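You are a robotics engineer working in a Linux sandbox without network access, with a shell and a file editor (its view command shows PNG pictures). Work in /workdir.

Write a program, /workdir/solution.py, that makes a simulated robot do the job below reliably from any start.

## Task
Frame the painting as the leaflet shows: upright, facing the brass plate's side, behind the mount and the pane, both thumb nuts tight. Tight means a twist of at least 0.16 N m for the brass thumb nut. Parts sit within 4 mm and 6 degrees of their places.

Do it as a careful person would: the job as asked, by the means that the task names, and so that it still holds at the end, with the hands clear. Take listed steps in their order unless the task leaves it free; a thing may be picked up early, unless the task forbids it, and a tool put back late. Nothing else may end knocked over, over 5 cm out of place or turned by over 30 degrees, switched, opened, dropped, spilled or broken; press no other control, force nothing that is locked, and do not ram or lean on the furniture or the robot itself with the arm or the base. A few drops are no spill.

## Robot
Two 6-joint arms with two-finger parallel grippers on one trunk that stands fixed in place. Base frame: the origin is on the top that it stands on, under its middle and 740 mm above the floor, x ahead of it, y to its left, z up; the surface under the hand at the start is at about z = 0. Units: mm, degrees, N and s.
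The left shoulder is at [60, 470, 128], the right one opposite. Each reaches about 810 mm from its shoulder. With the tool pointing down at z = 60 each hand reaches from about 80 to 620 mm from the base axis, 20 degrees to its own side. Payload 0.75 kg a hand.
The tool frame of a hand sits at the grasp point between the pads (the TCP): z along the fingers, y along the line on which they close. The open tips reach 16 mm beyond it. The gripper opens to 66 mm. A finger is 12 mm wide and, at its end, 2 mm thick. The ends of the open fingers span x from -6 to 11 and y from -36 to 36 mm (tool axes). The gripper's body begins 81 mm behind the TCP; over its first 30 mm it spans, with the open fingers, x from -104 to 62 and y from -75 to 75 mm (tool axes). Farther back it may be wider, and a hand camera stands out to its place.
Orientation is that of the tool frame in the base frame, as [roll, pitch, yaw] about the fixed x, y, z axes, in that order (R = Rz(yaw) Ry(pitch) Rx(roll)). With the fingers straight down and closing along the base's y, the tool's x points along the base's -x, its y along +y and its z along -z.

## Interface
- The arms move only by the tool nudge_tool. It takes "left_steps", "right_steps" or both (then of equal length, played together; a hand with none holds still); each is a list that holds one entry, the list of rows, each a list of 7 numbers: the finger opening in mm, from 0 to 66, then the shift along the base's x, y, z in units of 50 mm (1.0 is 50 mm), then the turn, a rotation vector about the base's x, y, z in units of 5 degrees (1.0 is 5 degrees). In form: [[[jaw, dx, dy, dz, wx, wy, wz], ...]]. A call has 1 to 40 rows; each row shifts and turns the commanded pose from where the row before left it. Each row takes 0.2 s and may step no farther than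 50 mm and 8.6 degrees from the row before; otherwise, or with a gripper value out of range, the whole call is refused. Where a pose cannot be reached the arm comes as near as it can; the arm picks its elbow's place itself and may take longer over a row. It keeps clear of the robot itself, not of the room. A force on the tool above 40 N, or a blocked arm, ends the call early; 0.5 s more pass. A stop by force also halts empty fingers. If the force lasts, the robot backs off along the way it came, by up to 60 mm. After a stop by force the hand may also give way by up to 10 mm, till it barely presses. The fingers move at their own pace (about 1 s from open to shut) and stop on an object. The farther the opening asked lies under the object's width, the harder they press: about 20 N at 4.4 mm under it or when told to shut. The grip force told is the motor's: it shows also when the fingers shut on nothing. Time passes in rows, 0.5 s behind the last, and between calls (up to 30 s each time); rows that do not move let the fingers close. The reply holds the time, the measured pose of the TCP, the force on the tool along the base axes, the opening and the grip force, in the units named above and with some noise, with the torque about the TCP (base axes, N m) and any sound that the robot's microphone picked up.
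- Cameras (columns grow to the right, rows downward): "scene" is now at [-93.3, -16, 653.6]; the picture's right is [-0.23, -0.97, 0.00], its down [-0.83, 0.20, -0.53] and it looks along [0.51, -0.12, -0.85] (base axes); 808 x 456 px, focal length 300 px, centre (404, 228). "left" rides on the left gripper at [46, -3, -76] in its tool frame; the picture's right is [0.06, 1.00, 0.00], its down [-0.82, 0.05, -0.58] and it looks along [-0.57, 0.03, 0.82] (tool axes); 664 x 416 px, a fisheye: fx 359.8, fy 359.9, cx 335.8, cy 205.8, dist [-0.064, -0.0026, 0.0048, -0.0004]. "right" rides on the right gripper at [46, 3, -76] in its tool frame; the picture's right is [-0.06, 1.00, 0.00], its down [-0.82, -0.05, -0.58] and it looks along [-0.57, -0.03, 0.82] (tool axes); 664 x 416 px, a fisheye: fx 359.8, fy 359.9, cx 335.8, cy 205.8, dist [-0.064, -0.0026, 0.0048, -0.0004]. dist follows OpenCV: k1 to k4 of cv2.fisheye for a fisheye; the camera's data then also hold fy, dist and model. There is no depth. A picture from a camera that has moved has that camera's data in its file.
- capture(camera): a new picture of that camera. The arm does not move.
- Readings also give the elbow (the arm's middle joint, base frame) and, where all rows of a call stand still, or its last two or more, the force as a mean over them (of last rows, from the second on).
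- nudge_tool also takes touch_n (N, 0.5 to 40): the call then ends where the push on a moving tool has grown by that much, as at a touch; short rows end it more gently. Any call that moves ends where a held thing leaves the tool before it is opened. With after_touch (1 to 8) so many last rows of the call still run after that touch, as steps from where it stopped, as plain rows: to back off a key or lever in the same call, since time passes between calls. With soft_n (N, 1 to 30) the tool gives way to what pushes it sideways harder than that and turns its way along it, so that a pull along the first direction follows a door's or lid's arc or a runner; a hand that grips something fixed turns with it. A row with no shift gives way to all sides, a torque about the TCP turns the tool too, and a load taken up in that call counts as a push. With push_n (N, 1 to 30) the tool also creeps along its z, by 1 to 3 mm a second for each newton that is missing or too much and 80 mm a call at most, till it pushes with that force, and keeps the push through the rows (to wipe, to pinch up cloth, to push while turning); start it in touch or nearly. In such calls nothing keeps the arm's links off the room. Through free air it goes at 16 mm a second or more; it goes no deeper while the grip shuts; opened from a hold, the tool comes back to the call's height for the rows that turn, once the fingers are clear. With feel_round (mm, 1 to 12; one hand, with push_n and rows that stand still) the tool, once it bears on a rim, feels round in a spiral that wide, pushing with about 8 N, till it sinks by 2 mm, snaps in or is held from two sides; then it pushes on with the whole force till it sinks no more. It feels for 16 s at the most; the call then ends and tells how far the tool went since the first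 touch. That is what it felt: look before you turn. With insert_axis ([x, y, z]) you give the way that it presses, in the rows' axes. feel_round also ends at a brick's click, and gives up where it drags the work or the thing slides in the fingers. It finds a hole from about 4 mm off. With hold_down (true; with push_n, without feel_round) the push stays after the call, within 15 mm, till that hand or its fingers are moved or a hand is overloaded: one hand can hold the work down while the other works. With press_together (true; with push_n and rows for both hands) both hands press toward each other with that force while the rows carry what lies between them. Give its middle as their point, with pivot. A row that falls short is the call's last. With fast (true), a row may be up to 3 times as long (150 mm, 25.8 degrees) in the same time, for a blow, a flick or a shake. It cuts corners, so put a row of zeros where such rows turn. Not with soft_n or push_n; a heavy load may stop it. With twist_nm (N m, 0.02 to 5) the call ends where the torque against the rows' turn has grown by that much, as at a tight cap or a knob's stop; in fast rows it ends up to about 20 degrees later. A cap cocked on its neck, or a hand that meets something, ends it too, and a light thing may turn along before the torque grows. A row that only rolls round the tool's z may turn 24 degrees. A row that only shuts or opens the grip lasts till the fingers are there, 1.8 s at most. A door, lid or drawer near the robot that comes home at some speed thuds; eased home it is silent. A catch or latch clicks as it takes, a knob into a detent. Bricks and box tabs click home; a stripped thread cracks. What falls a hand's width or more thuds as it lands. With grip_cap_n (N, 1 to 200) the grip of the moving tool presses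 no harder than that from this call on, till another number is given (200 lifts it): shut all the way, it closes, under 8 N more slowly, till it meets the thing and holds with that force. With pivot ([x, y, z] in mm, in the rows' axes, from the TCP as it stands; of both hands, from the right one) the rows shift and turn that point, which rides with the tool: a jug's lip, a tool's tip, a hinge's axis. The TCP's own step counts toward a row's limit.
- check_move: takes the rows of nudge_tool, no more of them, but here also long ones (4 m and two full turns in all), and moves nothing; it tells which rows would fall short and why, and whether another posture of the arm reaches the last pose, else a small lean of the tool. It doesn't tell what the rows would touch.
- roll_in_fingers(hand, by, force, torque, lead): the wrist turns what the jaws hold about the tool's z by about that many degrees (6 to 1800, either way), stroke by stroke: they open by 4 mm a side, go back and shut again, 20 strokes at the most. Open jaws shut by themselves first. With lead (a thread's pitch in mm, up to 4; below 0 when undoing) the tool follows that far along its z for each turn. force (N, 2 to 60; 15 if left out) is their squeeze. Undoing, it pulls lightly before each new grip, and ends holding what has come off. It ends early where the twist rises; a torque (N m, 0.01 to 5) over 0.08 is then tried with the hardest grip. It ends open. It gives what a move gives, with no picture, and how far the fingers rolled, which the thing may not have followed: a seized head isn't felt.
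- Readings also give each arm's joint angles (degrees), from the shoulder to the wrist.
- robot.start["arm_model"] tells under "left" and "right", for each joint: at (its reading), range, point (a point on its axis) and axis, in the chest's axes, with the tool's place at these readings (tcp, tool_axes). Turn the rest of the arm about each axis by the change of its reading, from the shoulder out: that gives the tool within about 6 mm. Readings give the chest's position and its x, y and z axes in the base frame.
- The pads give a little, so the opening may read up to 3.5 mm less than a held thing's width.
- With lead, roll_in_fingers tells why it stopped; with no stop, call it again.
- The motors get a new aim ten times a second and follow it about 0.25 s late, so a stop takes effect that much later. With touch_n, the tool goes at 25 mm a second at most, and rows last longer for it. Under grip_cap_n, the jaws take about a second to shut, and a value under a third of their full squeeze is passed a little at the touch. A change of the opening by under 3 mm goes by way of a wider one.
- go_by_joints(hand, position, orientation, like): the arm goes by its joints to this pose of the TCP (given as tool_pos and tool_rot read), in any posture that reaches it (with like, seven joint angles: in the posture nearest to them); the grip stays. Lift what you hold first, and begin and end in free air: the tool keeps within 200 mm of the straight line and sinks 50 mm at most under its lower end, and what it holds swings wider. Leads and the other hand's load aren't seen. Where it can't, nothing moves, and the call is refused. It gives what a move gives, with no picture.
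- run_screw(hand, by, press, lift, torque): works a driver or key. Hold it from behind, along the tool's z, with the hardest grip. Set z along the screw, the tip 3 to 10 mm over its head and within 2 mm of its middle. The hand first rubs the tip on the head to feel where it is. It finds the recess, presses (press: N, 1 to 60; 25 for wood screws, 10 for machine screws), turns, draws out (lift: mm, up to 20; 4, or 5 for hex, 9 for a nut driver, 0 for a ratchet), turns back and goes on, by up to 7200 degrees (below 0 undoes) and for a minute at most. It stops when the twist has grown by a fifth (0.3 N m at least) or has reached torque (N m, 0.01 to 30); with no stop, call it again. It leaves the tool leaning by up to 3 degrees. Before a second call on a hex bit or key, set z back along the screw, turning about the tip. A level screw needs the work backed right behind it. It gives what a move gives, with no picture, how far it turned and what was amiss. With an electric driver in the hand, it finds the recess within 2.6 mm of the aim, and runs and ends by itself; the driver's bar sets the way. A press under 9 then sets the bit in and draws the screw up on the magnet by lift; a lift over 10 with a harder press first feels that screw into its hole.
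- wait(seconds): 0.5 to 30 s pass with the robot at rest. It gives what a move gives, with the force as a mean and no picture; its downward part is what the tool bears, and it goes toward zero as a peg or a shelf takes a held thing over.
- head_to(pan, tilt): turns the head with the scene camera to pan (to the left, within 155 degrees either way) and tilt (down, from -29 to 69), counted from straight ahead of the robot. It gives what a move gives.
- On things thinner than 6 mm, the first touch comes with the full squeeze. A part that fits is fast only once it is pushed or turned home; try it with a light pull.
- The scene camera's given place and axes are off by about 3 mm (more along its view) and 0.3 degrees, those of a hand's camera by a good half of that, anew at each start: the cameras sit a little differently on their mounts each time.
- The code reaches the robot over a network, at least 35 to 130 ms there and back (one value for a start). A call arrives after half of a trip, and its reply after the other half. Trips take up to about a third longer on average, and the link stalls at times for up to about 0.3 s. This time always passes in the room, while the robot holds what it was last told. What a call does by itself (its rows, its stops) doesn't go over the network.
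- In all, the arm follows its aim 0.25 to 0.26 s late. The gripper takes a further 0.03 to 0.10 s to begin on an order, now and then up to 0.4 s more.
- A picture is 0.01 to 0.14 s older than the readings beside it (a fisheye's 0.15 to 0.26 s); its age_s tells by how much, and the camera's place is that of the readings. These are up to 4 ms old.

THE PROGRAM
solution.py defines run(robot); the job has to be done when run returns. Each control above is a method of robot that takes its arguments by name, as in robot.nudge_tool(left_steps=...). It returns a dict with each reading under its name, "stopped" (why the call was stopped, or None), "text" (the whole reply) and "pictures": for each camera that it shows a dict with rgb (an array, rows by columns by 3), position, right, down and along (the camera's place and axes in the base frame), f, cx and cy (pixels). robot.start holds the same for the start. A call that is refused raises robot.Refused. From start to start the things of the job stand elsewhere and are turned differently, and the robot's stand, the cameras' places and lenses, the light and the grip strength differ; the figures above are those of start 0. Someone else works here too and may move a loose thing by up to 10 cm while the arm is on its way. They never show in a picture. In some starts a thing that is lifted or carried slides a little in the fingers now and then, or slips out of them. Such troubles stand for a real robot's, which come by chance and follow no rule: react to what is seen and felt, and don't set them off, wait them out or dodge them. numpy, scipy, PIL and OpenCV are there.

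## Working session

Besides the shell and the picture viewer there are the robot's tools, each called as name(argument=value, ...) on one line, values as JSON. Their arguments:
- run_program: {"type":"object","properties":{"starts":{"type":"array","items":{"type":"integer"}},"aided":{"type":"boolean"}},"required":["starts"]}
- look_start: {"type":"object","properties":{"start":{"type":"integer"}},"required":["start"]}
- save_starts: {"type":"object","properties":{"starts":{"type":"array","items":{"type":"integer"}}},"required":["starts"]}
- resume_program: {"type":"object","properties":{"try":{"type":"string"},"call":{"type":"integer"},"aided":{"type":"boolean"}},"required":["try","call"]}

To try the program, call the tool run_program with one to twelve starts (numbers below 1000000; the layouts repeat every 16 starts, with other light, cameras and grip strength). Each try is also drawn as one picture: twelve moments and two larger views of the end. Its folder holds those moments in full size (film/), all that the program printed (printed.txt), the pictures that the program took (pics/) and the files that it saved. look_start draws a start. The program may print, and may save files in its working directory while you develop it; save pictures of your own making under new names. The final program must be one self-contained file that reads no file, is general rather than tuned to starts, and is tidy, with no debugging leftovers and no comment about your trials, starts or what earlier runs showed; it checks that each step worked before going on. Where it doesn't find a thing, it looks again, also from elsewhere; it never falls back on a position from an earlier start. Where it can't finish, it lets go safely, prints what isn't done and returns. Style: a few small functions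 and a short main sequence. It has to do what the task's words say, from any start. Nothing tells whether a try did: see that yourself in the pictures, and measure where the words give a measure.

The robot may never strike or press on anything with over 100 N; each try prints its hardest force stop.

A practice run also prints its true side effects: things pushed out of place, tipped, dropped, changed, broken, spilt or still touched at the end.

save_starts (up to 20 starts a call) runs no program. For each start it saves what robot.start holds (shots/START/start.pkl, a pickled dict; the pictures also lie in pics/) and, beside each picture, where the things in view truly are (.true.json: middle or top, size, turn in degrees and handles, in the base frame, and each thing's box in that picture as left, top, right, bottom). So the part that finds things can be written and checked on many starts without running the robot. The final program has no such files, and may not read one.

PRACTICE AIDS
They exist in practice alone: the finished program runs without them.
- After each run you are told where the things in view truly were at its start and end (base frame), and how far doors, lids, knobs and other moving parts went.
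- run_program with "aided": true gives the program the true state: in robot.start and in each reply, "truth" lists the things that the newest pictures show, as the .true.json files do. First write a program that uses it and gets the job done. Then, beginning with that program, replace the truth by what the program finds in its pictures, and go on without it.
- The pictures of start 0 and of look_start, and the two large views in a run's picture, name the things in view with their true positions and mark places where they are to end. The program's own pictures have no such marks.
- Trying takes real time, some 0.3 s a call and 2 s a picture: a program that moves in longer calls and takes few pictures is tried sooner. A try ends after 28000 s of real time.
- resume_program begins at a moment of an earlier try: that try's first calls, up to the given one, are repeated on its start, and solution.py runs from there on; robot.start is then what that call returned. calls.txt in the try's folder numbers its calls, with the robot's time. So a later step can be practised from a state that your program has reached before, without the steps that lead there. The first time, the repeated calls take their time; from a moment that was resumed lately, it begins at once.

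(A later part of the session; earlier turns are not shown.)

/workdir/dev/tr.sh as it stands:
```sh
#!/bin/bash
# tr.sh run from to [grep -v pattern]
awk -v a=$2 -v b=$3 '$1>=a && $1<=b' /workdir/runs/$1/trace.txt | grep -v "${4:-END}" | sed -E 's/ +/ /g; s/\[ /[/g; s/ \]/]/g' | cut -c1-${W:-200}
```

```bash
cd /workdir && W=180 dev/tr.sh 014_start19 344 353 'capture\|fits\|END\|plinth0\|leaflet\|block\|head_to\|> choose\|free_h\|> fill\|< forget\|> search\|move'; echo; W=180 dev/tr.sh 014_start30 63 87 'capture\|fits\|END\|plinth0\|leaflet\|block\|head_to\|> choose\|free_h\|> fill\|forget\|> search\|move\|nut\|rail\|confirm' | head -20; echo;  W=180 dev/tr.sh 014_start30 280 330 'capture\|fits\|END\|plinth0\|leaflet\|block\|confirm\|head_to\|> choose\|free_h\|> fill\|< forget\|> search'
```

```text
345 < search None thumb nut9
348 < search q0.70 thumb nut9[-43.9 77.7 -0.0 | 0.0 0.0 148.6]
349 < choose (6.94 left grip[1.5 -2.7 19.0 | 180.0 -20.0 120.0] [410.0 260.0 0.0 | 0.0 0.0 120.0])
349 > pick left thumb nut9[-43.9 77.7 -0.0 | 0.0 0.0 148.6] grip[1.5 -2.7 19.0 | 180.0 -20.0 120.0] 35
352 = True thumb nut9[-45.2 81.6 0.0 | 0.0 0.0 135.5] mid [-45.2 81.6 10.5] TRUE [-45.0, 79.0, 11.0] -105 180 Q l.78 l.87
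352 confirm False thumb nut -0.66
352 > forget thumb nut9[-45.2 81.6 0.0 | 0.0 0.0 135.5]
352 TROUBLE the thumb nut is not where it was

65 = True side8[172.4 -84.6 -0.1 | 0.0 0.0 -4.4] mid [168.4 -84.3 51.9] TRUE [173.0, -84.0, 52.0] -5 0 Q h.76 h.74
65 < choose (1.96 right grip[-4.1 0.0 94.6 | 180.0 28.0 180.0] 0)
65 > pick right side8[172.4 -84.6 -0.1 | 0.0 0.0 -4.4] grip[-4.1 0.0 94.6 | 180.0 28.0 180.0] 35
67 < search q0.58 side8[164.5 -83.8 -0.2 | 0.0 0.0 176.1]
67 TROUBLE the side is not where it was
70 = True side8[164.8 -83.9 -0.2 | 0.0 0.0 175.9] mid [168.7 -84.1 51.8] TRUE [173.0, -84.0, 52.0] -5 0 Q h.75 h.79
70 < choose (1.10 left grip[-3.2 0.0 94.7 | 180.0 20.0 -0.0] 0)
70 > pick left side8[164.7 -83.9 -0.2 | 0.0 0.0 175.9] grip[-3.2 0.0 94.7 | 180.0 20.0 -0.0] 35
72 < search q0.65 side8[172.5 -83.9 -0.0 | -0.0 -0.0 -4.6]
72 TROUBLE the side is not where it was
75 = True side8[172.4 -84.0 0.0 | -0.0 -0.0 -4.9] mid [168.4 -83.6 52.] TRUE [173.0, -84.0, 52.0] -5 0 Q h.76 h.73
75 < choose (3.02 right grip[-4.1 0.0 94.6 | 180.0 28.0 180.0] 0)
75 > pick right side8[172.4 -84.0 0.0 | -0.0 -0.0 -4.9] grip[-4.1 0.0 94.6 | 180.0 28.0 180.0] 35
77 < search q0.66 side8[164.7 -83.3 -0.2 | -0.0 -0.0 176.0]
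77 TROUBLE the side is not where it was
80 = True side8[164.9 -83.4 -0.2 | 0.0 0.0 175.8] mid [168.9 -83.7 51.8] TRUE [173.0, -84.0, 52.0] -5 0 Q h.75 h.78
80 < choose (1.22 left grip[-4.9 0.0 94.5 | 180.0 10.0 -0.0] 0)
80 > pick left side8[164.9 -83.4 -0.2 | 0.0 0.0 175.8] grip[-4.9 0.0 94.5 | 180.0 10.0 -0.0] 35
82 < search q0.68 side8[172.6 -83.9 0.0 | -0.0 0.0 -4.8]
82 TROUBLE the side is not where it was

280 = True thumb nut9[352.9 -404.7 -0.4 | -0.0 -0.0 -47.6] mid [352.9 -404.7 10.1] TRUE [357.0, -404.0, 11.0] -93 0 Q r.68 r.73
281 move r 5 t 583.90 [352.5 -404.4 55.4 | 180.0 0.0 102.4] lag [0.21 -0.24 -0.13 -0.14 0.55 0.25] w 48.00 Tz 0.01 
282 = True thumb nut9[352.9 -405.5 -0.4 | -0.0 -0.0 -52.1] mid [352.9 -405.5 10.1] TRUE [357.0, -404.0, 11.0] -93 0 Q r.58 r.63
283 move r 8 t 586.40 [352.2 -405.8 21.9 | -179.9 -0.0 98.2] lag [0.04 -0.23 -0.05 0.02 0.53 -0.44] w 48.00 Tz -0.05 
284 move r 3 t 587.50 [351.9 -406.0 21.0 | -179.8 0.0 98.1] lag [-0.13 -0.24 -0. 0.04 0.66 -0.23] w 48.00 Tz -0.03 
285 move r 3 t 588.70 [351.6 -406.0 20.0 | -179.7 0.0 98.0] lag [-0.12 -0.04 -0.02 -0.11 0.67 -0.16] w 48.00 Tz -0.05 
286 move r 3 t 589.90 [351.6 -406.0 20.0 | -179.7 0.0 98.0] lag [-0.12 0. -0.02 -0.11 0.67 -0.16] w 48.00 Tz -0.02 
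287 move r 3 t 591.00 [353.6 -405.1 19.8 | 179.7 0.1 97.5] lag [0.02 0.03 0.01 -0.19 -0.03 0.53] w 48.00 Tz 0.03 
288 move r 3 t 592.60 [353.7 -405.1 19.7 | 179.7 0.1 97.5] lag [0.01 0.06 -0. -0.19 -0.01 0.4] w 22.90 Tz 0.00 
289 move r 9 t 595.00 [354.8 -404.1 54.9 | 179.6 0.2 97.6] lag [0.23 1.63 0.61 -0.4 -0.17 0.67] w 0.00 Tz 0.01 
289 TROUBLE the fingers do not hold the thumb nut
289 > forget thumb nut9[355.0 -404.4 34.9 | 0.3 -0.3 -52.4]
290 move r 3 t 596.30 [355.0 -404.0 55.4 | 179.5 0.1 97.6] lag [0.16 1.54 0.61 -0.28 -0.18 0.55] w 12.10 Tz -0.03 
291 move r 8 t 598.60 [356.1 -403.7 98.9 | 179.1 0.1 97.5] lag [0.2 1.42 0.61 -0.36 -0.16 0.67] w 12.10 Tz -0.02 
292 move r 19 t 603.00 [260.1 -486.5 303.0 | 179.7 0.1 174.6] lag [0.05 0.94 0.8 0.27 -0.21 0.53] w 12.10 Tz 0.01 
294 = True thumb nut10[142.7 -368.2 -0.2 | 0.0 -0.0 -59.3] mid [142.7 -368.2 10.3] TRUE [147.0, -367.0, 11.0] -129 0 Q h.78 h.78
294 < search q0.80 thumb nut9[329.3 -435.7 -0.0 | -0.0 -0.0 -160.0]
294 < choose (1.70 right grip[-0.0 -0.0 19.5 | -180.0 0.0 -90.0] 0)
294 < choose (7.67 right grip[0.0 3.1 19.0 | -180.0 -20.0 -90.0] [290.0 -180.0 0.0 | 0.0 0.0 -120.0])
294 > pick right thumb nut9[329.3 -435.7 -0.0 | -0.0 -0.0 -160.0] grip[-0.0 -0.0 19.5 | -180.0 0.0 -90.0] 35
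295 move r 18 t 613.50 [328.8 -435.3 74.9 | 179.7 0.2 110.0] lag [0.05 -0.24 0.28 -0.01 -0.11 0.16] w 66.00 Tz 0.02 
296 = True thumb nut9[328.3 -435.3 0.2 | -0.0 0.0 -156.5] mid [328.3 -435.3 10.7] TRUE [332.0, -434.0, 11.0] 5 180 Q r.66 r.71
297 move r 5 t 615.30 [327.3 -435.6 55.3 | 179.7 0.1 113.4] lag [-0. -0.54 0.27 -0.06 0.07 0.18] w 48.00 Tz -0.01 
298 = True thumb nut9[328.2 -435.4 0.2 | -0.0 -0.0 -154.5] mid [328.2 -435.4 10.7] TRUE [332.0, -434.0, 11.0] 5 180 Q r.61 r.61
299 move r 8 t 617.80 [327.9 -435.3 22.5 | 179.7 -0.2 115.5] lag [-0.13 -0.39 0.07 0.32 0.2 -0.38] w 48.00 Tz 0.01 
300 move r 3 t 619.00 [327.4 -435.1 21.5 | 179.9 -0.2 115.5] lag [-0.18 -0.36 0.1 0.36 0.41 -0.43] w 48.00 Tz -0.01 
301 move r 3 t 620.20 [327.3 -435.1 21.4 | 179.9 -0.2 115.5] lag [-0.17 -0.36 0.13 0.36 0.38 -0.43] w 48.00 Tz 0.02 
302 move r 3 t 621.40 [328.4 -435.4 20.1 | 179.7 0.2 115.5] lag [0.01 -0.13 0.17 -0.13 -0.14 0.17] w 48.00 Tz -0.02 
303 move r 3 t 622.90 [328.3 -435.4 20.0 | 179.7 0.2 115.5] lag [-0.01 -0.08 0.2 -0.08 -0.11 0.11] w 22.90 Tz 0.00 
304 move r 8 t 625.10 [328.5 -435.3 53.4 | -180.0 0.3 115.2] lag [0.09 1.75 0.74 -0.28 -0.22 0.56] w 22.90 Tz 0.08 
306 = True thumb nut9[328.5 -435.2 34.2 | 0.0 -0.0 -154.7] mid [328.5 -435.2 44.7] TRUE [332.0, -434.0, 43.0] 4 180 inhand [0.2 0.1 19.2 | 179.7 0.0 -90.0] Q r.64 h.38 r.65 h.40 h.
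306 < pick None thumb nut9[328.5 -435.2 34.2 | 0.0 -0.0 -154.7]
306 > insert thumb nut9[328.5 -435.2 34.2 | 0.0 -0.0 -154.7] right thumb nut 0
307 move r 32 t 632.90 [277.0 -84.2 199.2 | 179.9 0.4 -90.1] lag [-0.09 0.54 0.39 -0.04 -0.03 0.23] w 22.90 Tz 0.04 
308 move l 32 t 639.90 [167.8 48.1 282.1 | -179.5 35.7 130.3] lag [0.3 -0.1 1.26 -0.64 -0.09 0.24] w 66.00 Tz -0.04 
310 = True thumb nut9[276.4 -83.6 181.1 | 0.2 -0.0 0.1] mid [276.4 -83.6 191.6] TRUE [281.0, -84.0, 189.0] 159 180 inhand [0.6 0.1 18.5 | 179.7 0.1 -90.1] Q l.53 r.64 l.62 r.61 r.6
310 > line_up thumb nut9[276.4 -83.6 181.1 | 0.2 -0.0 0.1] (left right)
311 move r 4 t 642.40 [276.6 -86.5 190.3 | -179.9 0.9 -90.1] lag [-0. 2.58 0.11 0.05 0.06 0.06] w 22.90 Tz 0.00 
312 move r 3 t 643.60 [276.3 -86.8 190.1 | -179.9 1.0 -90.2] lag [-0.25 2.45 0.37 0.23 -0.14 -0.07] w 22.90 Tz -0.02 
313 move r 3 t 644.80 [276.2 -85.6 194.5 | -179.5 1.5 -90.0] lag [-0.11 2.13 0.76 0.13 -0.28 -0.1] w 22.90 Tz -0.02 
314 move r 3 t 646.10 [276.2 -85.5 195.0 | -179.4 1.5 -90.1] lag [-0.07 2.09 0.75 0.03 -0.25 -0.04] w 22.90 Tz -0.04 
315 move r 3 t 647.20 [275.8 -85.5 195.3 | -179.4 1.6 -90.0] lag [-0.05 1.98 0.85 -0.1 -0.34 0.18] w 22.90 Tz 0.02 
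316 move r 4 t 648.60 [275.7 -85.4 194.4 | -179.6 1.4 -90.0] lag [0.14 0.22 0.7 -0.02 -0.13 0.16] w 22.90 Tz 0.02 
317 move r 3 t 649.80 [276.1 -85.5 194.2 | -179.6 1.3 -90.1] lag [0.11 0.31 0.6 0.11 -0.03 0.14] w 22.90 Tz 0.03 
319 = True thumb nut9[275.8 -85.9 176.7 | 0.9 -0.5 0.1] mid [275.7 -86.1 187.2] TRUE [280.0, -86.0, 184.0] 159 179 inhand [1.1 0.2 17.7 | 179.5 0.1 -90.2] Q l.38 r.63 l.51 r.61 r.6
319 < line_up None thumb nut9[275.8 -85.9 176.7 | 0.9 -0.5 0.1]
320 move r 8 t 653.00 [276.8 -84.2 186.7 | 179.9 0.4 -90.0] lag [0.11 -0.86 0.43 0.1 0.07 0.1] w 22.90 Tz -0.01 
321 move r 3 t 654.20 [276.9 -84.0 186.7 | -179.9 0.4 -90.0] lag [0.15 -0.96 0.41 0.01 0.03 0.15] w 22.90 Tz 0.01 
322 move r 3 t 655.30 [277.1 -83.9 186.7 | 180.0 0.3 -90.0] lag [0.12 -0.83 0.21 0.05 0.23 0.13] w 22.90 Tz 0.05 
324 = True thumb nut9[276.8 -84.9 169.6 | -0.2 -0.1 0.2] mid [276.8 -84.9 180.1] TRUE [281.0, -85.0, 177.0] 159 180 inhand [1.2 0.2 17.4 | 179.4 0.1 -90.2] Q l.72 r.66 l.73 r.63 r.
325 move r 10 t 659.00 [277.1 -85.8 199.0 | -179.1 1.7 -90.0] lag [0.08 2.39 0.29 -0.12 0.11 0.06] w 22.90 Tz 0.01 
327 = True thumb nut9[277.0 -85.9 181.2 | 1.1 -1.1 0.3] mid [276.8 -86.1 191.7] TRUE [281.0, -86.0, 188.0] 159 178 inhand [1.0 0.2 17.6 | 179.4 0.1 -90.3] Q l.54 r.68 l.54 r.65 r.6
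327 > line_up thumb nut9[277.0 -85.9 181.2 | 1.1 -1.1 0.3] (left right)
328 move r 5 t 661.70 [276.4 -87.2 191.2 | -179.5 1.2 -90.2] lag [0.12 0.28 0.23 -0.34 0.11 -0.13] w 22.90 Tz 0.03 
329 move r 3 t 662.90 [276.7 -87.4 190.9 | -179.5 1.2 -90.2] lag [0.07 0.28 0.29 -0.34 0.05 -0.18] w 22.90 Tz 0.03 
330 move r 3 t 664.00 [275.5 -86.8 190.6 | -179.6 1.2 -90.2] lag [-0.03 0.3 0.32 -0.26 0.04 -0.06] w 22.90 Tz -0.03 
```

```bash
cd /workdir && ls && wc -l src/*
```

```text
dev
pics
runs
shots
solution.py
src
start0
  352 src/a_shapes.py
  342 src/b_vision.py
  258 src/c_robot.py
  136 src/d_world.py
  196 src/e_motion.py
  376 src/f_job.py
 1660 total
```

```bash
cd /workdir && cat src/a_shapes.py src/b_vision.py
```

```text
"""Assemble the box frame: sides, painting, mount, pane, top rail and two thumb nuts.

Models of the parts are fitted to the edges in the pictures. One Kalman filter holds the poses
of all things together with the errors of the arms and cameras. Lengths are mm, angles degrees.
"""
from copy import copy
from functools import cached_property, partial
from itertools import product
from math import acos, atan2, cos, degrees, hypot, radians, sin

import cv2
import numpy as np
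from scipy.linalg import block_diag
from scipy.spatial.transform import Rotation
from scipy.special import expit

norm = np.linalg.norm


class Trouble(Exception):
    """A step did not work out; it may be tried again."""


# ---------------------------------------------------------------- poses (4 x 4 matrices)

def shift(x=0.0, y=0.0, z=0.0):
    T = np.eye(4)
    T[:3, 3] = x, y, z
    return T


def turn(axis, angle):
    i, j = {"x": (1, 2), "y": (2, 0), "z": (0, 1)}[axis]
    T = np.eye(4)
    T[i, i] = T[j, j] = cos(radians(angle))
    T[j, i] = sin(radians(angle))
    T[i, j] = -T[j, i]
    return T


def inverse(T):
    U = np.eye(4)
    U[:3, :3] = T[:3, :3].T
    U[:3, 3] = -T[:3, 3] @ T[:3, :3]
    return U


def apply(T, points):
    return np.asarray(points, float) @ T[:3, :3].T + T[:3, 3]


def twist(x):
    """The pose for a shift and a rotation vector."""
    T = shift(*x[:3])
    T[:3, :3] = cv2.Rodrigues(np.radians(np.asarray(x[3:], float)))[0]
    return T


def untwist(T):
    return np.r_[T[:3, 3], Rotation.from_matrix(T[:3, :3]).as_rotvec(degrees=True)]


def lean(T):
    """The angle between a pose's z axis and the vertical."""
    return degrees(acos(min(1.0, abs(T[2, 2]))))


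def grid(*axes):
    return np.array(list(product(*axes)), float)


DOWN = turn("y", 180)


class Boxes:
    """A set of posed boxes, given as (pose, [(low corner, high corner), ...]) pairs."""

    def __init__(self, groups):
        items = [(T, np.array(box, float)) for T, boxes in groups for box in boxes]
        self.poses = np.array([T @ shift(*box.mean(0)) for T, box in items]).reshape(-1, 4, 4)
        self.half = np.array([abs(box[1] - box[0]) / 2 for _, box in items]).reshape(-1, 1, 3)

    def local(self, points):
        return (points - self.poses[:, None, :3, 3]) @ self.poses[:, :3, :3]

    def distance(self, points):
        gap = np.maximum(abs(self.local(points)) - self.half, 0)
        return np.sqrt((gap * gap).sum(-1).min(initial=1e6))

    def hide(self, points, eye, margin):
        """Which of the points the boxes, grown by the margin, hide from the eye."""
        start = self.local(points)
        way = self.local(eye[None]) - start + 1e-9
        a, b = (-self.half - margin - start) / way, (self.half + margin - start) / way
        near, far = np.minimum(a, b).max(-1), np.maximum(a, b).min(-1)
        return ((near < far) & (far > 0) & (near < 1)).any(0)

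    def lowest(self):
        return (self.poses[:, 2, 3] - (abs(self.poses[:, 2, :3]) * self.half[:, 0]).sum(1)).min()

    def corners(self):
        signs = grid((-1, 1), (-1, 1), (-1, 1))
        return [apply(T, signs * half) for T, half in zip(self.poses, self.half)]


def skin(boxes, step):
    """Points on the faces of the boxes, at most a step apart."""
    found = []
    for low, high in boxes:
        points = grid(*(np.linspace(a, b, int(np.ceil(abs(b - a) / step)) + 1) for a, b in zip(low, high)))
        found.append(points[(np.isclose(points, low) | np.isclose(points, high)).any(1)])
    return np.vstack(found)


# ---------------------------------------------------------------- the parts
# Each origin is at the part's foot. The frame's x runs from its brass plate to its back.

ROD_Y, ROD_TOP, SILL, BED = 86.5, 166.0, 34.0, 36.0
SIDE_HEIGHT, SHEET_HEIGHT, RAIL_HEIGHT, LIP = 104.0, 102.0, 21.0, 5.0
GROOVE_PITCH, SLOT_PITCH, SLOT_FLOOR = 9.4, 55.0, 14.0
PAD = np.array([3.5, 0, 9])  # the middle of the finger pads, in tool axes


class Shape:
    """What is known of a part: its bulk, its edges, its colours and where it can be gripped."""

    def __init__(self, boxes=(), hull=None, dark=True):
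        self.boxes = list(boxes)
        self.hull = hull or self.boxes
        self.dark = dark
        self.edges = np.zeros((0, 4, 3))
        self.bars = np.zeros((0, 7))
        self.dome = None
        self.glass = False
        self.tints = []
        self.grips = []
        self.tips = np.zeros((1, 3))

    def line(self, a, b, count, face=(0, 0, 0), other_face=(0, 0, 0)):
        """An edge from a to b; the face vectors lead from it across the faces that meet there."""
        a, b = np.array(a, float), np.array(b, float)
        along = (b - a) / norm(b - a)
        new = [(a + t * (b - a), along, face, other_face) for t in np.arange(1, count + 1) / (count + 1)]
        self.edges = np.vstack([self.edges, new])

    def outline(self, low, high, counts):
        """The twelve edges of a box."""
        box = np.array([low, high], float)
        for axis, i, j in product(range(3), (0, 1), (0, 1)):
            u, v = (axis + 1) % 3, (axis + 2) % 3
            ends, faces = box.copy(), np.zeros((2, 3))
            ends[:, u], ends[:, v] = box[i, u], box[j, v]
            faces[0, u], faces[1, v] = box[1 - i, u] - box[i, u], box[1 - j, v] - box[j, v]
            if counts[axis]:
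                self.line(*ends, counts[axis], *faces)

    def hole(self, centre, radius, count):
        for angle in np.arange(count) * 360 / count:
            out, along = turn("z", angle)[:3, :2].T
            self.edges = np.vstack([self.edges, [(centre + radius * out, along, -radius * out, -radius * out)]])

    def bar(self, a, b, radius, count):
        along = np.subtract(b, a) / norm(np.subtract(b, a))
        self.bars = np.vstack([self.bars, [[*p, *along, radius] for p in np.linspace(a, b, count)]])

    def grip(self, point, width, opening, headings, tilts, cost=0.0, pad=PAD):
        for heading, tilt in product(headings, tilts):
            pose = shift(*point) @ turn("z", heading) @ turn("y", -tilt) @ DOWN @ shift(*-pad)
            self.grips.append(Grip(pose, width, opening, cost + (tilt / 35) ** 2))

    def samples(self, eye, pixel):
        """The edge points as seen from the eye: place, direction and the two face vectors."""
        found = [self.edges]
        if len(self.bars):
            at, along = self.bars[:, :3], self.bars[:, 3:6]
            across = np.cross(along, at - eye)
            across /= norm(across, axis=1, keepdims=True)
            radius = self.bars[:, 6] * (abs(across[:, 0]) if self.glass else 1)
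            across *= np.maximum(radius, 1.25 * pixel)[:, None]
            found += [np.stack([at + s * across, along, -2 * s * across, -2 * s * across], 1)[radius > 0.15 * pixel]
                      for s in (1, -1)]
        if self.dome is not None:
            sight = self.dome.mean(0) - eye
            sight /= norm(sight)
            u, v = np.linalg.svd(sight[None])[2][1:]
            angles = np.arange(36) * np.pi / 18
            out = np.outer(np.cos(angles), u) + np.outer(np.sin(angles), v)
            rays = self.dome - eye
            at = self.dome[(rays @ out.T / (rays @ sight)[:, None]).argmax(0)]
            found.append(np.stack([at, np.cross(sight, out), -10 * out, -10 * out], 1))
        return np.vstack(found)

    @cached_property
    def skin(self):
        return skin(self.hull, 14)


class Grip:
    """A pose of the tool in a part's frame, with the part's width there and the opening to come with."""

    def __init__(self, pose, width, opening, cost):
        self.pose, self.width, self.opening, self.cost = pose, width, opening, cost


TILTS = (0, 10, -10, 20, -20, 28, -28, 36, -36)


def plinth_shape():
    slate = (-42.9, -118, 0), (42.9, 118, 20)
    rods = [((-1.8, y - 1.8, SILL), (1.8, y + 1.8, ROD_TOP)) for y in (ROD_Y, -ROD_Y)]
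    lips = [((s * 20, -99, SILL), (s * 22, 99, 38.8)) for s in (1, -1)]
    shape = Shape([slate, ((-22, -99, 20), (22, 99, SILL))] + lips + rods,
                  [slate, ((-22, -99, 20), (22, 99, 39))] + rods)
    shape.outline(*slate, (10, 20, 2))
    for s in (1, -1):
        shape.line((s * 22, -99, 20), (s * 22, 99, 20), 16, (s * 21, 0, 0), (0, 0, 19))
        shape.line((s * 22, -99, 38.8), (s * 22, 99, 38.8), 16)
        shape.line((-18, s * 99, 20), (18, s * 99, 20), 5, (0, s * 19, 0), (0, 0, 14))
        shape.line((-18, s * 99, SILL), (18, s * 99, SILL), 5)
        shape.bar((0, s * ROD_Y, 42), (0, s * ROD_Y, 162), 2.55, 14)
    shape.tints = [("slate", grid((-38, 0, 38), (-112, 112), [20])), ("slate", grid([-35], (-70, 0, 70), [20])),
                   ("walnut", grid((-15, 15), (-93, -50, 0, 50, 93), [35])), ("brass", grid([-43], (-15, 0, 15), [10]))]
    shape.dark = False
    return shape


def side_shape():
    top = SIDE_HEIGHT
    ribs = [(-17, -11.6), (-7.2, -2.2), (2.2, 7.2), (11.6, 17)]
    shape = Shape([((-8.5, -17, 0), (8.5, 17, top))] + [((-16.5, a, 0), (-8.5, b, top - 3)) for a, b in ribs]
                  + [((-16.5, s * 14, 0), (-8.5, s * 17, top)) for s in (1, -1)],
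                  [((-16.5, -17, 0), (8.5, 17, top))])
    for z, along in ((0, (0, 0, top)), (top, (0, 0, -top))):
        shape.line((8.5, -17, z), (8.5, 17, z), 9, (-17, 0, 0), along)
        shape.hole(np.array([0, 0, z]), 3.9, 10)
        for s in (1, -1):
            shape.line((-16.5, s * 17, z), (8.5, s * 17, z), 7, (0, -s * 34, 0), along)
            shape.line((-16.5, s * 14, z), (-16.5, s * 17, z), 1, (25, 0, 0), along)
            shape.line((-16.5, s * 3.7, z), (-16.5, s * 5.7, z), 1, (25, 0, 0), along)
        for y in (-GROOVE_PITCH, 0, GROOVE_PITCH):
            shape.line((-8.5, y - 2, z), (-8.5, y + 2, z), 1, (17, 0, 0), along)
    for s in (1, -1):
        shape.line((8.5, s * 17, 0), (8.5, s * 17, top), 12, (-25, 0, 0), (0, -s * 34, 0))
        shape.line((-16.5, s * 17, 0), (-16.5, s * 17, top), 12, (25, 0, 0), (0, -s * 34, 0))
        for y, rib in ((2.2, 5), (7.2, -5), (11.6, 5.4)):
            shape.line((-16.5, s * y, 0), (-16.5, s * y, top), 4, (0, s * rib, 0), (0, -s * rib, 0))
    shape.tints = [("walnut", grid((-14, -4, 6), (-14, 0, 14), (3, 27, 52, 77, 101)))]
    shape.grip((-3, 0, top - 19), 34, 58, (0, 180), TILTS)
    shape.grip((-4, 0, top - 19), 25, 50, (90, 270), (0, 15, -15), cost=4)
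    return shape


def sheet_shape(kind):
    top = SHEET_HEIGHT
    plate = (-1.5, -76, 0), (1.5, 76, top)
    shape = Shape([plate] if kind == "painting" else [], [plate], dark=False)
    if kind == "pane":
        shape.glass = shape.dark = True
        for s, z in ((1, 0), (-1, top)):
            shape.bar((0, -72, z), (0, 72, z), 1.5, 13)
            shape.bar((0, s * 76, 5), (0, s * 76, top - 5), 1.5, 7)
            for y in (-76.5, 76.5):
                shape.line((-1, y, z), (1, y, z), 3, (0, -y, 0), (0, -y, 0))
        shape.tints = [("glass", grid([0], np.linspace(-72, 72, 9), [top - 1]))]
    else:
        shape.outline(*plate, (1, 18, 13))
    if kind == "mount":
        shape.outline((-1.5, -55, 18), (1.5, 55, top - 18), (0, 9, 6))
        shape.boxes = [((-1.5, s * 55, 0), (1.5, s * 76, top)) for s in (1, -1)]
        shape.boxes += [((-1.5, -76, z), (1.5, 76, z + 18)) for z in (0, top - 18)]
        shape.tints = [("cream", np.vstack([grid([0], (-70, -35, 0, 35, 70), [94]), grid([0], (-68, 68), (50, 72))]))]
    if kind == "painting":
        shape.tints = [("brass", grid([-1.5], (-70, -35, 0, 35, 70), [36]))]
    shape.grip((0, 0, top - 10), 3, 24, (90, 270), TILTS)
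    shape.tips = grid([0], (-73, 73), [0])
    return shape


def rail_shape():
    top = RAIL_HEIGHT
    lips = [((s * 20, -99, 0), (s * 22, 99, LIP + 1)) for s in (1, -1)]
    shape = Shape([((-22, -99, LIP), (22, 99, top))] + lips, [((-22, -99, 0), (22, 99, top))])
    for s in (1, -1):
        shape.hole(np.array([0, s * ROD_Y, top]), 3.5, 8)
        shape.line((s * 22, -99, top), (s * 22, 99, top), 24, (-s * 44, 0, 0), (0, 0, -top))
        shape.line((s * 22, -99, 0), (s * 22, 99, 0), 18, (-s * 44, 0, 0), (0, 0, top))
        shape.line((-22, s * 99, top), (22, s * 99, top), 9, (0, -s * 99, 0), (0, 0, LIP - top))
        shape.line((-18, s * 99, LIP), (18, s * 99, LIP), 6, (0, -s * 99, 0), (0, 0, top - LIP))
        for t in (1, -1):
            shape.line((s * 22, t * 99, 0), (s * 22, t * 99, top), 3, (-s * 44, 0, 0), (0, -t * 99, 0))
    shape.tints = [("walnut", grid((-19, 0, 19), np.linspace(-96, 96, 7), (3, 19)))]
    shape.grip((0, 0, 12.5), 44, 66, (90, 270), TILTS)
    shape.tips = grid([0], (-ROD_Y, ROD_Y), [LIP])
    return shape


def nut_shape():
    shape = Shape([((-6, -6, 3), (6, 6, 17))], [((-12, -12, 0), (12, 12, 21))], dark=False)
    profile = [(8.2, 0), (12, 3.5)] + [(12 * cos(a), 13 + 8 * sin(a)) for a in np.linspace(0, np.pi / 2, 10)]
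    shape.dome = np.array([(r * cos(a), r * sin(a), z) for r, z in profile for a in np.arange(48) * np.pi / 24])
    shape.tints = [("brass", np.vstack([grid((-6, 6), (-6, 6), (6, 14)), grid([0], (-8, 8), [10])]))]
    shape.grip((0, 0, 10.5), 24, 48, range(0, 360, 30), (0, 20, -20), pad=PAD * (0, 0, 1))
    return shape


def block_shape():
    box = (-75, -50, 0), (75, 50, 30)
    shape = Shape([box], dark=False)
    shape.outline(*box, (12, 10, 2))
    return shape


def leaflet_shape():
    def on_page(heights, ys):
        return grid(heights, ys) @ np.array([(143, 0, 265), (0, 1, 0)])

    shape = Shape([], [((18 * k, -210, 0), (193, 210, 33 * (k + 1))) for k in range(8)], dark=False)
    shape.skin = on_page(np.linspace(0, 1, 11), range(-210, 211, 30))
    corners = on_page((0.003, 1), (-210, 210))
    for a, b in ((0, 1), (1, 3), (3, 2), (2, 0)):
        shape.line(corners[a], corners[b], 20)
    shape.tints = [("walnut", on_page((0.13, 0.19), range(-140, -50, 20))),
                   ("paper", on_page((0.03, 0.3, 0.6, 0.9), (-204, 204))), ("paper", on_page([0.97], (-100, 0)))]
    return shape


def finger_outline(opening, side):
    """A finger's outline as its hand's camera sees it, in tool axes."""
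    points = [(24, 62, -36), (24, 17, -33), (17.6, 21.8, -29.4), (8.4, 2.7, 16), (9.2, 0.1, 16.6), (-1.4, 0, 16.3),
              (-15.5, 3.9, -22.9), (-24.6, 6.4, -47.6), (-33, 8.5, -72), (-10, 62, -72)]
    return (np.array(points) + (0, opening / 2, 0)) * (1, side, 1)


def fingers_shape(opening):
    shape = Shape(dark=False)
    for side, (k, count) in product((1, -1), ((2, 14), (4, 5), (5, 10), (6, 8))):
        shape.line(*finger_outline(opening, side)[k:k + 2], count)
    return shape


def joined(parts):
    """One shape out of (pose, shape) pairs."""
    whole = Shape(dark=False)
    for T, shape in parts:
        offset = T[:3, 3]
        whole.boxes += [np.array(box) + offset for box in shape.boxes]
        whole.edges = np.vstack([whole.edges, shape.edges + np.vstack([offset, np.zeros((3, 3))])])
        whole.bars = np.vstack([whole.bars, shape.bars + np.r_[offset, np.zeros(4)]])
        whole.tints += [(tint, points + offset) for tint, points in shape.tints]
< truncated lines 350-401 >
...he camera's axes."""
        dense = np.vstack([np.linspace(a, b, 6) for a, b in zip(outline, np.roll(outline, -1, 0))])
        polygon = [np.rint(self.project(dense)).astype(np.int32)]
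        cv2.fillPoly(self.free, polygon, 0)
        cv2.polylines(self.free, polygon, True, 0, 7)

    @cached_property
    def slopes(self):
        """The colour gradients at three scales, coarse to fine."""
        levels = []
        for blur in (3.0, 1.7, 0.8):
            smooth = cv2.GaussianBlur(np.log(self.image + 25), (0, 0), blur) * hypot(blur, 1) / 8
            levels.append(np.dstack([cv2.Sobel(smooth, -1, 1, 0), cv2.Sobel(smooth, -1, 0, 1)]))
        return levels

    @cached_property
    def tints(self):
        """For each material, how well each pixel's colour fits it, judged against the table's colour."""
        pixels = grid(range(0, self.size[0], 6), range(0, self.size[1], 6))
        x, y, _ = self.on_plane(pixels, 0).T
        bench = (x > 0) & (x < 550) & (abs(y) < 520) & (self.read(self.free, pixels) > 0)
        colours = self.read(self.image, pixels[bench] if bench.sum() > 50 else pixels)
        warmth = colours[:, 0] * 1.5 - colours[:, 2]
        table = np.median(colours[warmth >= np.median(warmth)], 0)
        red, light, blue = np.moveaxis(np.log((self.image + 4) / (table + 4)), -1, 0)
        red, yellow = red - light, light - blue
        grey = expit((-yellow - 0.1) / 0.025)
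        return {"walnut": expit((red - 0.06) / 0.025) * expit((-light - 0.3) / 0.08) * expit((0.42 - yellow) / 0.06),
                "brass": expit((yellow - 0.3) / 0.07) * expit((light + 2) / 0.1),
                "slate": grey * expit((-light - 0.4) / 0.06) * expit((light + 1.4) / 0.1),
                "paper": grey * expit((light + 0.6) / 0.08),
                "cream": expit((-yellow - 0.04) / 0.015) * expit((light + 0.8) / 0.08),
                "glass": expit((0.6 * yellow - red - 0.04) / 0.012) * expit((-red - 0.02) / 0.012)
                * expit((light + 0.9) / 0.08),
                "table": (abs(red) < 0.06) & (abs(yellow) < 0.09) & (light > -0.9)}

    @cached_property
    def rims(self):
        """The same view in which only green shows, as darkness: the rim of the pane is green."""
        view = copy(self)
        view.__dict__.pop("slopes", None)
        view.image = np.dstack([100 + np.log(self.image + 40) @ np.float32([195, -260, 65])] * 3).clip(0)
        return view

    def nearest_edges(self, pixels, normals, darker, spread):
        """For each point, how far along its normal the likeliest edge lies, and how strong it is."""
        reach = np.ceil(2.5 * spread + 1.5)
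        steps = np.arange(-reach, reach + 0.1, 0.5)
        sideways = normals[:, None, None, ::-1] * (1, -1) * np.array([-1.3, 0, 1.3])[:, None, None]
        where = pixels[:, None, None] + normals[:, None, None] * steps[:, None] + sideways
        strips = cv2.remap(self.image, where.reshape(len(pixels), -1, 2).astype(np.float32), None,
                           cv2.INTER_CUBIC, borderMode=cv2.BORDER_REPLICATE).reshape(len(pixels), 3, -1, 3).mean(1)
        slope = strips[:, 2:] - strips[:, :-2]
        size = norm(slope, axis=-1)
        middle = size[:, 1:-1]
        strength = middle / (middle + 3 + 0.035 * strips[:, 2:-2].mean(-1))
        strength = strength * np.where(slope[:, 1:-1].sum(-1) * darker[:, None] > 0, 0.6, 1)
        peaks = (middle > size[:, :-2]) & (middle >= size[:, 2:])
        score = peaks * strength ** 2 * np.exp(-0.5 * (steps[2:-2] / spread) ** 2)
        i, j = np.arange(len(pixels)), score.argmax(1)
        a, b, c = size[i, j], size[i, j + 1], size[i, j + 2]
        offset = steps[j + 2] + 0.25 * np.clip((a - c) / (a - 2 * b + c - 1e-9), -1, 1)
        return offset, strength[i, j] * (score[i, j] > 0.015)


class Fit:
    """A shape's pose in one view, found from a guess (in camera axes) and that guess's covariance."""

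    def __init__(self, view, shape, guess, covariance, screens):
        self.view = view.rims if shape.glass else view
        self.shape, self.guess, self.screens = shape, guess, screens
        self.root = np.linalg.cholesky(covariance + 1e-6 * np.eye(6))
        self.bulk = Boxes([(np.eye(4), shape.boxes)])
        self.eye = view.camera.eye()
        self.pose, self.quality, self.rows, self.misses = guess, 0.0, None, None
        *self.expected, self.share = self.edges(guess)

    def edges(self, pose):
        """The visible edge points: pixels, normals, darker sides, motion with the pose, and their share of all."""
        view, eye = self.view, inverse(pose)[:3, 3]
        samples = self.shape.samples(eye, norm(eye) / view.focal[0])
        at, along, face, other_face = np.moveaxis(samples[~self.bulk.hide(samples[:, 0], eye, -0.2)], 1, 0)
        pixels = view.project(apply(pose, at))

        def motion(way):
            return (view.project(apply(pose, at + 0.02 * way)) - pixels) / 0.02

        normals = motion(along)[:, ::-1] * (-1, 1)
        normals /= norm(normals, axis=1, keepdims=True) + 1e-9
        a, b = (motion(face) * normals).sum(1), (motion(other_face) * normals).sum(1)
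        distinct = (a * b >= 0) | (np.minimum(abs(a), abs(b)) > 3)
        keep = distinct & (view.read(view.free, pixels) > 0)
        keep &= ~self.screens.hide(apply(self.eye @ pose, at), self.eye[:3, 3], 0.5)
        darker = np.sign(a) * (a * b > 0) * self.shape.dark
        ways = list(np.eye(3)) + [np.cross(np.radians(axis), at) for axis in np.eye(3)]
        flow = np.stack([motion(way) for way in ways], -1)
        return pixels[keep], normals[keep], darker[keep], flow[keep], keep.sum() / max(distinct.sum(), 1)

    def candidates(self, draws):
        """Poses worth refining, from a random search that narrows from coarse to fine."""
        pixels, normals, darker, flow = self.expected
        if len(pixels) < 8:
            return []
        every = slice(None, None, 1 + len(pixels) // 110)
        pixels, normals, darker, flow = pixels[every], normals[every], darker[every], flow[every] @ self.root
        across = np.einsum("ni,nij->nj", normals, flow)
        _, reach, axes = np.linalg.svd(across / np.sqrt(len(across)), full_matrices=False)
        if reach[0] < 0.8:
            return [self.guess]
        random = np.random.default_rng(0)
        best = np.zeros((1, 6))
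        for level, step in ((0 if reach[0] > 4 else 1, 1e3), (1, 3.0), (1, 1.5), (2, 0.8)):
            noise = random.normal(size=(draws, 6)) * np.minimum(step / (reach + 1e-9), 1.2 if step > 9 else 0.4) @ axes
            tries = np.vstack([best, best[random.integers(len(best), size=draws)] + noise])
            slopes = self.view.read(self.view.slopes[level], pixels + np.moveaxis(flow @ tries.T, -1, 0))
            slope = slopes[..., :3] * normals[:, :1] + slopes[..., 3:] * normals[:, 1:]
            size = norm(slope, axis=-1)
            score = (size / (size + 0.12) * np.where(slope.sum(-1) * darker > 0, 0.5, 1)).mean(1)
            ranked = tries[np.argsort(0.003 * (tries ** 2).sum(1) - score)[:200]]
            best = spaced(ranked, ranked @ axes.T * reach, 1.5, 8)
        return [self.guess] + [self.guess @ twist(self.root @ x) for x in best[:2]]

    def refine(self, pose):
        prior = np.linalg.inv(self.root)
        for spread in (2.2, 1.6, 1.2, 1.0, 1.0):
            pixels, normals, darker, flow, _ = self.edges(pose)
            if len(pixels) < 8:
                return
            offsets, strength = self.view.nearest_edges(pixels, normals, darker, spread)
            across = np.einsum("ni,nij->nj", normals, flow)
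            drift, misses = prior @ untwist(inverse(self.guess) @ pose), offsets
            for _ in range(3):
                weights = strength / np.hypot(0.5 * spread, misses) / np.sqrt(1 + len(pixels) / 60)
                step = np.linalg.lstsq(np.vstack([across * weights[:, None], prior]),
                                       np.r_[offsets * weights, -drift], rcond=None)[0]
                misses = offsets - across @ step
            pose = pose @ twist(step)
        hits = np.clip(strength / 0.5, 0, 1) ** 2 * np.exp(-0.5 * (misses / 0.7) ** 2)
        quality = hits.sum() / (max(len(hits), len(self.expected[0])) + 4) - 0.004 * norm(drift) ** 2
        if quality > self.quality:
            self.pose, self.quality = pose, quality
            basis, self.rows = np.linalg.qr(across * weights[:, None])
            self.misses = basis.T @ (misses * weights)

    def solve(self, draws=700):
        for pose in self.candidates(draws):
            self.refine(pose)
        return self


def spaced(items, places, gap, count):
    """The first few items whose places lie at least a gap apart."""
    chosen, left = [], np.arange(len(items))
    while len(left) and len(chosen) < count:
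        chosen.append(left[0])
        left = left[norm(places[left] - places[left[0]], axis=1) > gap]
    return items[chosen]


def colour_score(view, shape, pose, open_ground, offsets=np.zeros((1, 3))):
    """How well the colours speak for the shape at the pose moved by each offset, from -1 to 1."""
    total = 0
    for tint, points in shape.tints:
        pixels = view.pixels(apply(pose, points) + offsets[:, None])
        total += ((2 * view.read(view.tints[tint], pixels) - 1) * view.read(open_ground, pixels)).sum(1)
    return total / sum(len(points) for _, points in shape.tints)


def bare_table(view, taken):
    """The part of the picture that shows the table top and none of the given boxes."""
    table = cv2.morphologyEx(view.tints["table"].astype(np.uint8), cv2.MORPH_OPEN, np.ones((7, 7), np.uint8))
    pixels = np.argwhere(table[::3, ::3])[:, ::-1] * 3
    x, y, _ = view.on_plane(pixels, 0).T
    ground = np.zeros_like(table)
    near = pixels[(x > -200) & (x < 800) & (abs(y) < 700)].astype(np.int32)
    if len(near):
        cv2.fillConvexPoly(ground, cv2.convexHull(near), 1)
    for corners in taken.corners():
        polygon = cv2.convexHull(np.rint(np.clip(view.pixels(corners), -5000, 5000)).astype(np.int32))
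        cv2.fillConvexPoly(ground, polygon, 0)
        cv2.polylines(ground, [polygon], True, 0, 2)
    return ground * view.free


def colour_guesses(view, shape, rest, ground, count):
    """The poses on the table at which the colours speak most for the shape, resting as given."""
    if not shape.tints:
        return []
    tint, points = shape.tints[0]
    anchor = points[len(points) // 2]
    pixels = np.argwhere((view.tints[tint] > 0.5) & (ground > 0))[:, ::-1]
    if not len(pixels):
        return []
    extent = norm(np.ptp(apply(rest, np.vstack([p for _, p in shape.tints]))[:, :2], axis=0))
    step = np.clip(extent / 50, 2.5, 7)
    spots = np.unique(np.rint(view.on_plane(pixels, apply(rest, anchor)[2]) / step), axis=0) * step
    found = []
    for yaw in np.arange(0, 360, 4 if extent > 100 else 15):
        pose = turn("z", yaw) @ rest
        offsets = (spots - apply(pose, anchor)) * (1, 1, 0)
        scores = colour_score(view, shape, pose, ground, offsets)
        found.append(np.c_[scores, offsets[:, :2], np.full(len(scores), yaw)][scores > -0.2])
    found = np.vstack(found)
    found = found[np.argsort(-found[:, 0])[:4000]]
    heading = np.radians(found[:, 3:]) * (shape.dome is None)
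    places = np.c_[found[:, 1:3], np.cos(heading) * extent / 2, np.sin(heading) * extent / 2]
    return [shift(x, y) @ turn("z", yaw) @ rest for _, x, y, yaw in spaced(found, places, 4 * step, count)]


# ---------------------------------------------------------------- what the robot believes

class Belief:
    """A Kalman filter over all small corrections: of the arms, the cameras and the things."""

    def __init__(self):
        self.mean, self.cov = np.zeros(0), np.zeros((0, 0))

    def add(self, sigma):
        part = np.arange(len(self.mean), len(self.mean) + len(sigma))
        self.mean = np.r_[self.mean, np.zeros(len(sigma))]
        self.cov = block_diag(self.cov, np.diag(np.square(sigma)))
        return part

    def reset(self, part, sigma):
        self.mean[part] = self.cov[part] = self.cov[:, part] = 0
        self.cov[part, part] = np.square(sigma)

    def blur(self, part, covariance):
        self.cov[np.ix_(part, part)] += covariance

    def slope(self, pose, parts):
        """How the result of pose() moves, in its own axes, with each of the named corrections."""
        back, slope = inverse(pose()), np.zeros((6, len(self.mean)))
        for k in np.unique(parts):
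            self.mean[k] += 1e-3
            D = back @ pose()
            self.mean[k] -= 1e-3
            slope[:, k] = np.r_[D[:3, 3], np.degrees([D[2, 1], D[0, 2], D[1, 0]])] / 1e-3
        return slope

    def doubt(self, pose, parts):
        slope = self.slope(pose, parts)
        return slope @ self.cov @ slope.T

    def update(self, pose, parts, seen, rows, misses=0.0):
        """Take in that rows times the twist from seen to pose() equals misses, with unit noise."""
        before = self.mean.copy()
        noise = np.eye(len(rows)) + rows @ rows.T * 0.1 ** 2
        for _ in range(3):
            H = rows @ self.slope(pose, parts)
            gain = np.linalg.solve(H @ self.cov @ H.T + noise, H @ self.cov).T
            news = misses - rows @ untwist(inverse(seen) @ pose()) + H @ (self.mean - before)
            self.mean = before + gain @ news
        kept = np.eye(len(before)) - gain @ H
        self.cov = kept @ self.cov @ kept.T + gain @ noise @ gain.T


class Thing:
    """A part whose pose is known relative to its parent: the table (None), an arm or another thing."""

    def __init__(self, name, shape, belief):
        self.name, self.shape, self.belief = name, shape, belief
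        self.part = belief.add(np.ones(6))
        self.parent = self.place = self.grip = None

    def forget(self):
        self.parent = self.place = self.grip = None

    @property
    def known(self):
        return self.place is not None and (not isinstance(self.parent, Thing) or self.parent.known)

    def pose(self):
        local = self.place @ twist(self.belief.mean[self.part])
        return self.parent.pose() @ local if self.parent else local

    def parts(self):
        return np.r_[self.part, self.parent.parts()] if self.parent else self.part

    def put(self, pose, sigma, parent=None, axes=None):
        """Believe it at the pose; the sigmas count along the given axes, by default the base's."""
        self.parent, self.place = parent, inverse(parent.pose()) @ pose if parent else pose
        self.belief.reset(self.part, np.zeros(6))
        self.belief.blur(self.part, spread(pose, sigma, axes))


def spread(pose, sigma, axes=None):
    """The covariance in a pose's own axes of shifts along, and turns about, other axes."""
    T = inverse(pose) @ (shift(*pose[:3, 3]) if axes is None else axes)
    R = T[:3, :3]
    carry = np.block([[R, np.radians(np.cross(T[:3, 3], R.T).T)], [np.zeros((3, 3)), R]])
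    return carry @ np.diag(np.square(sigma)) @ carry.T
```

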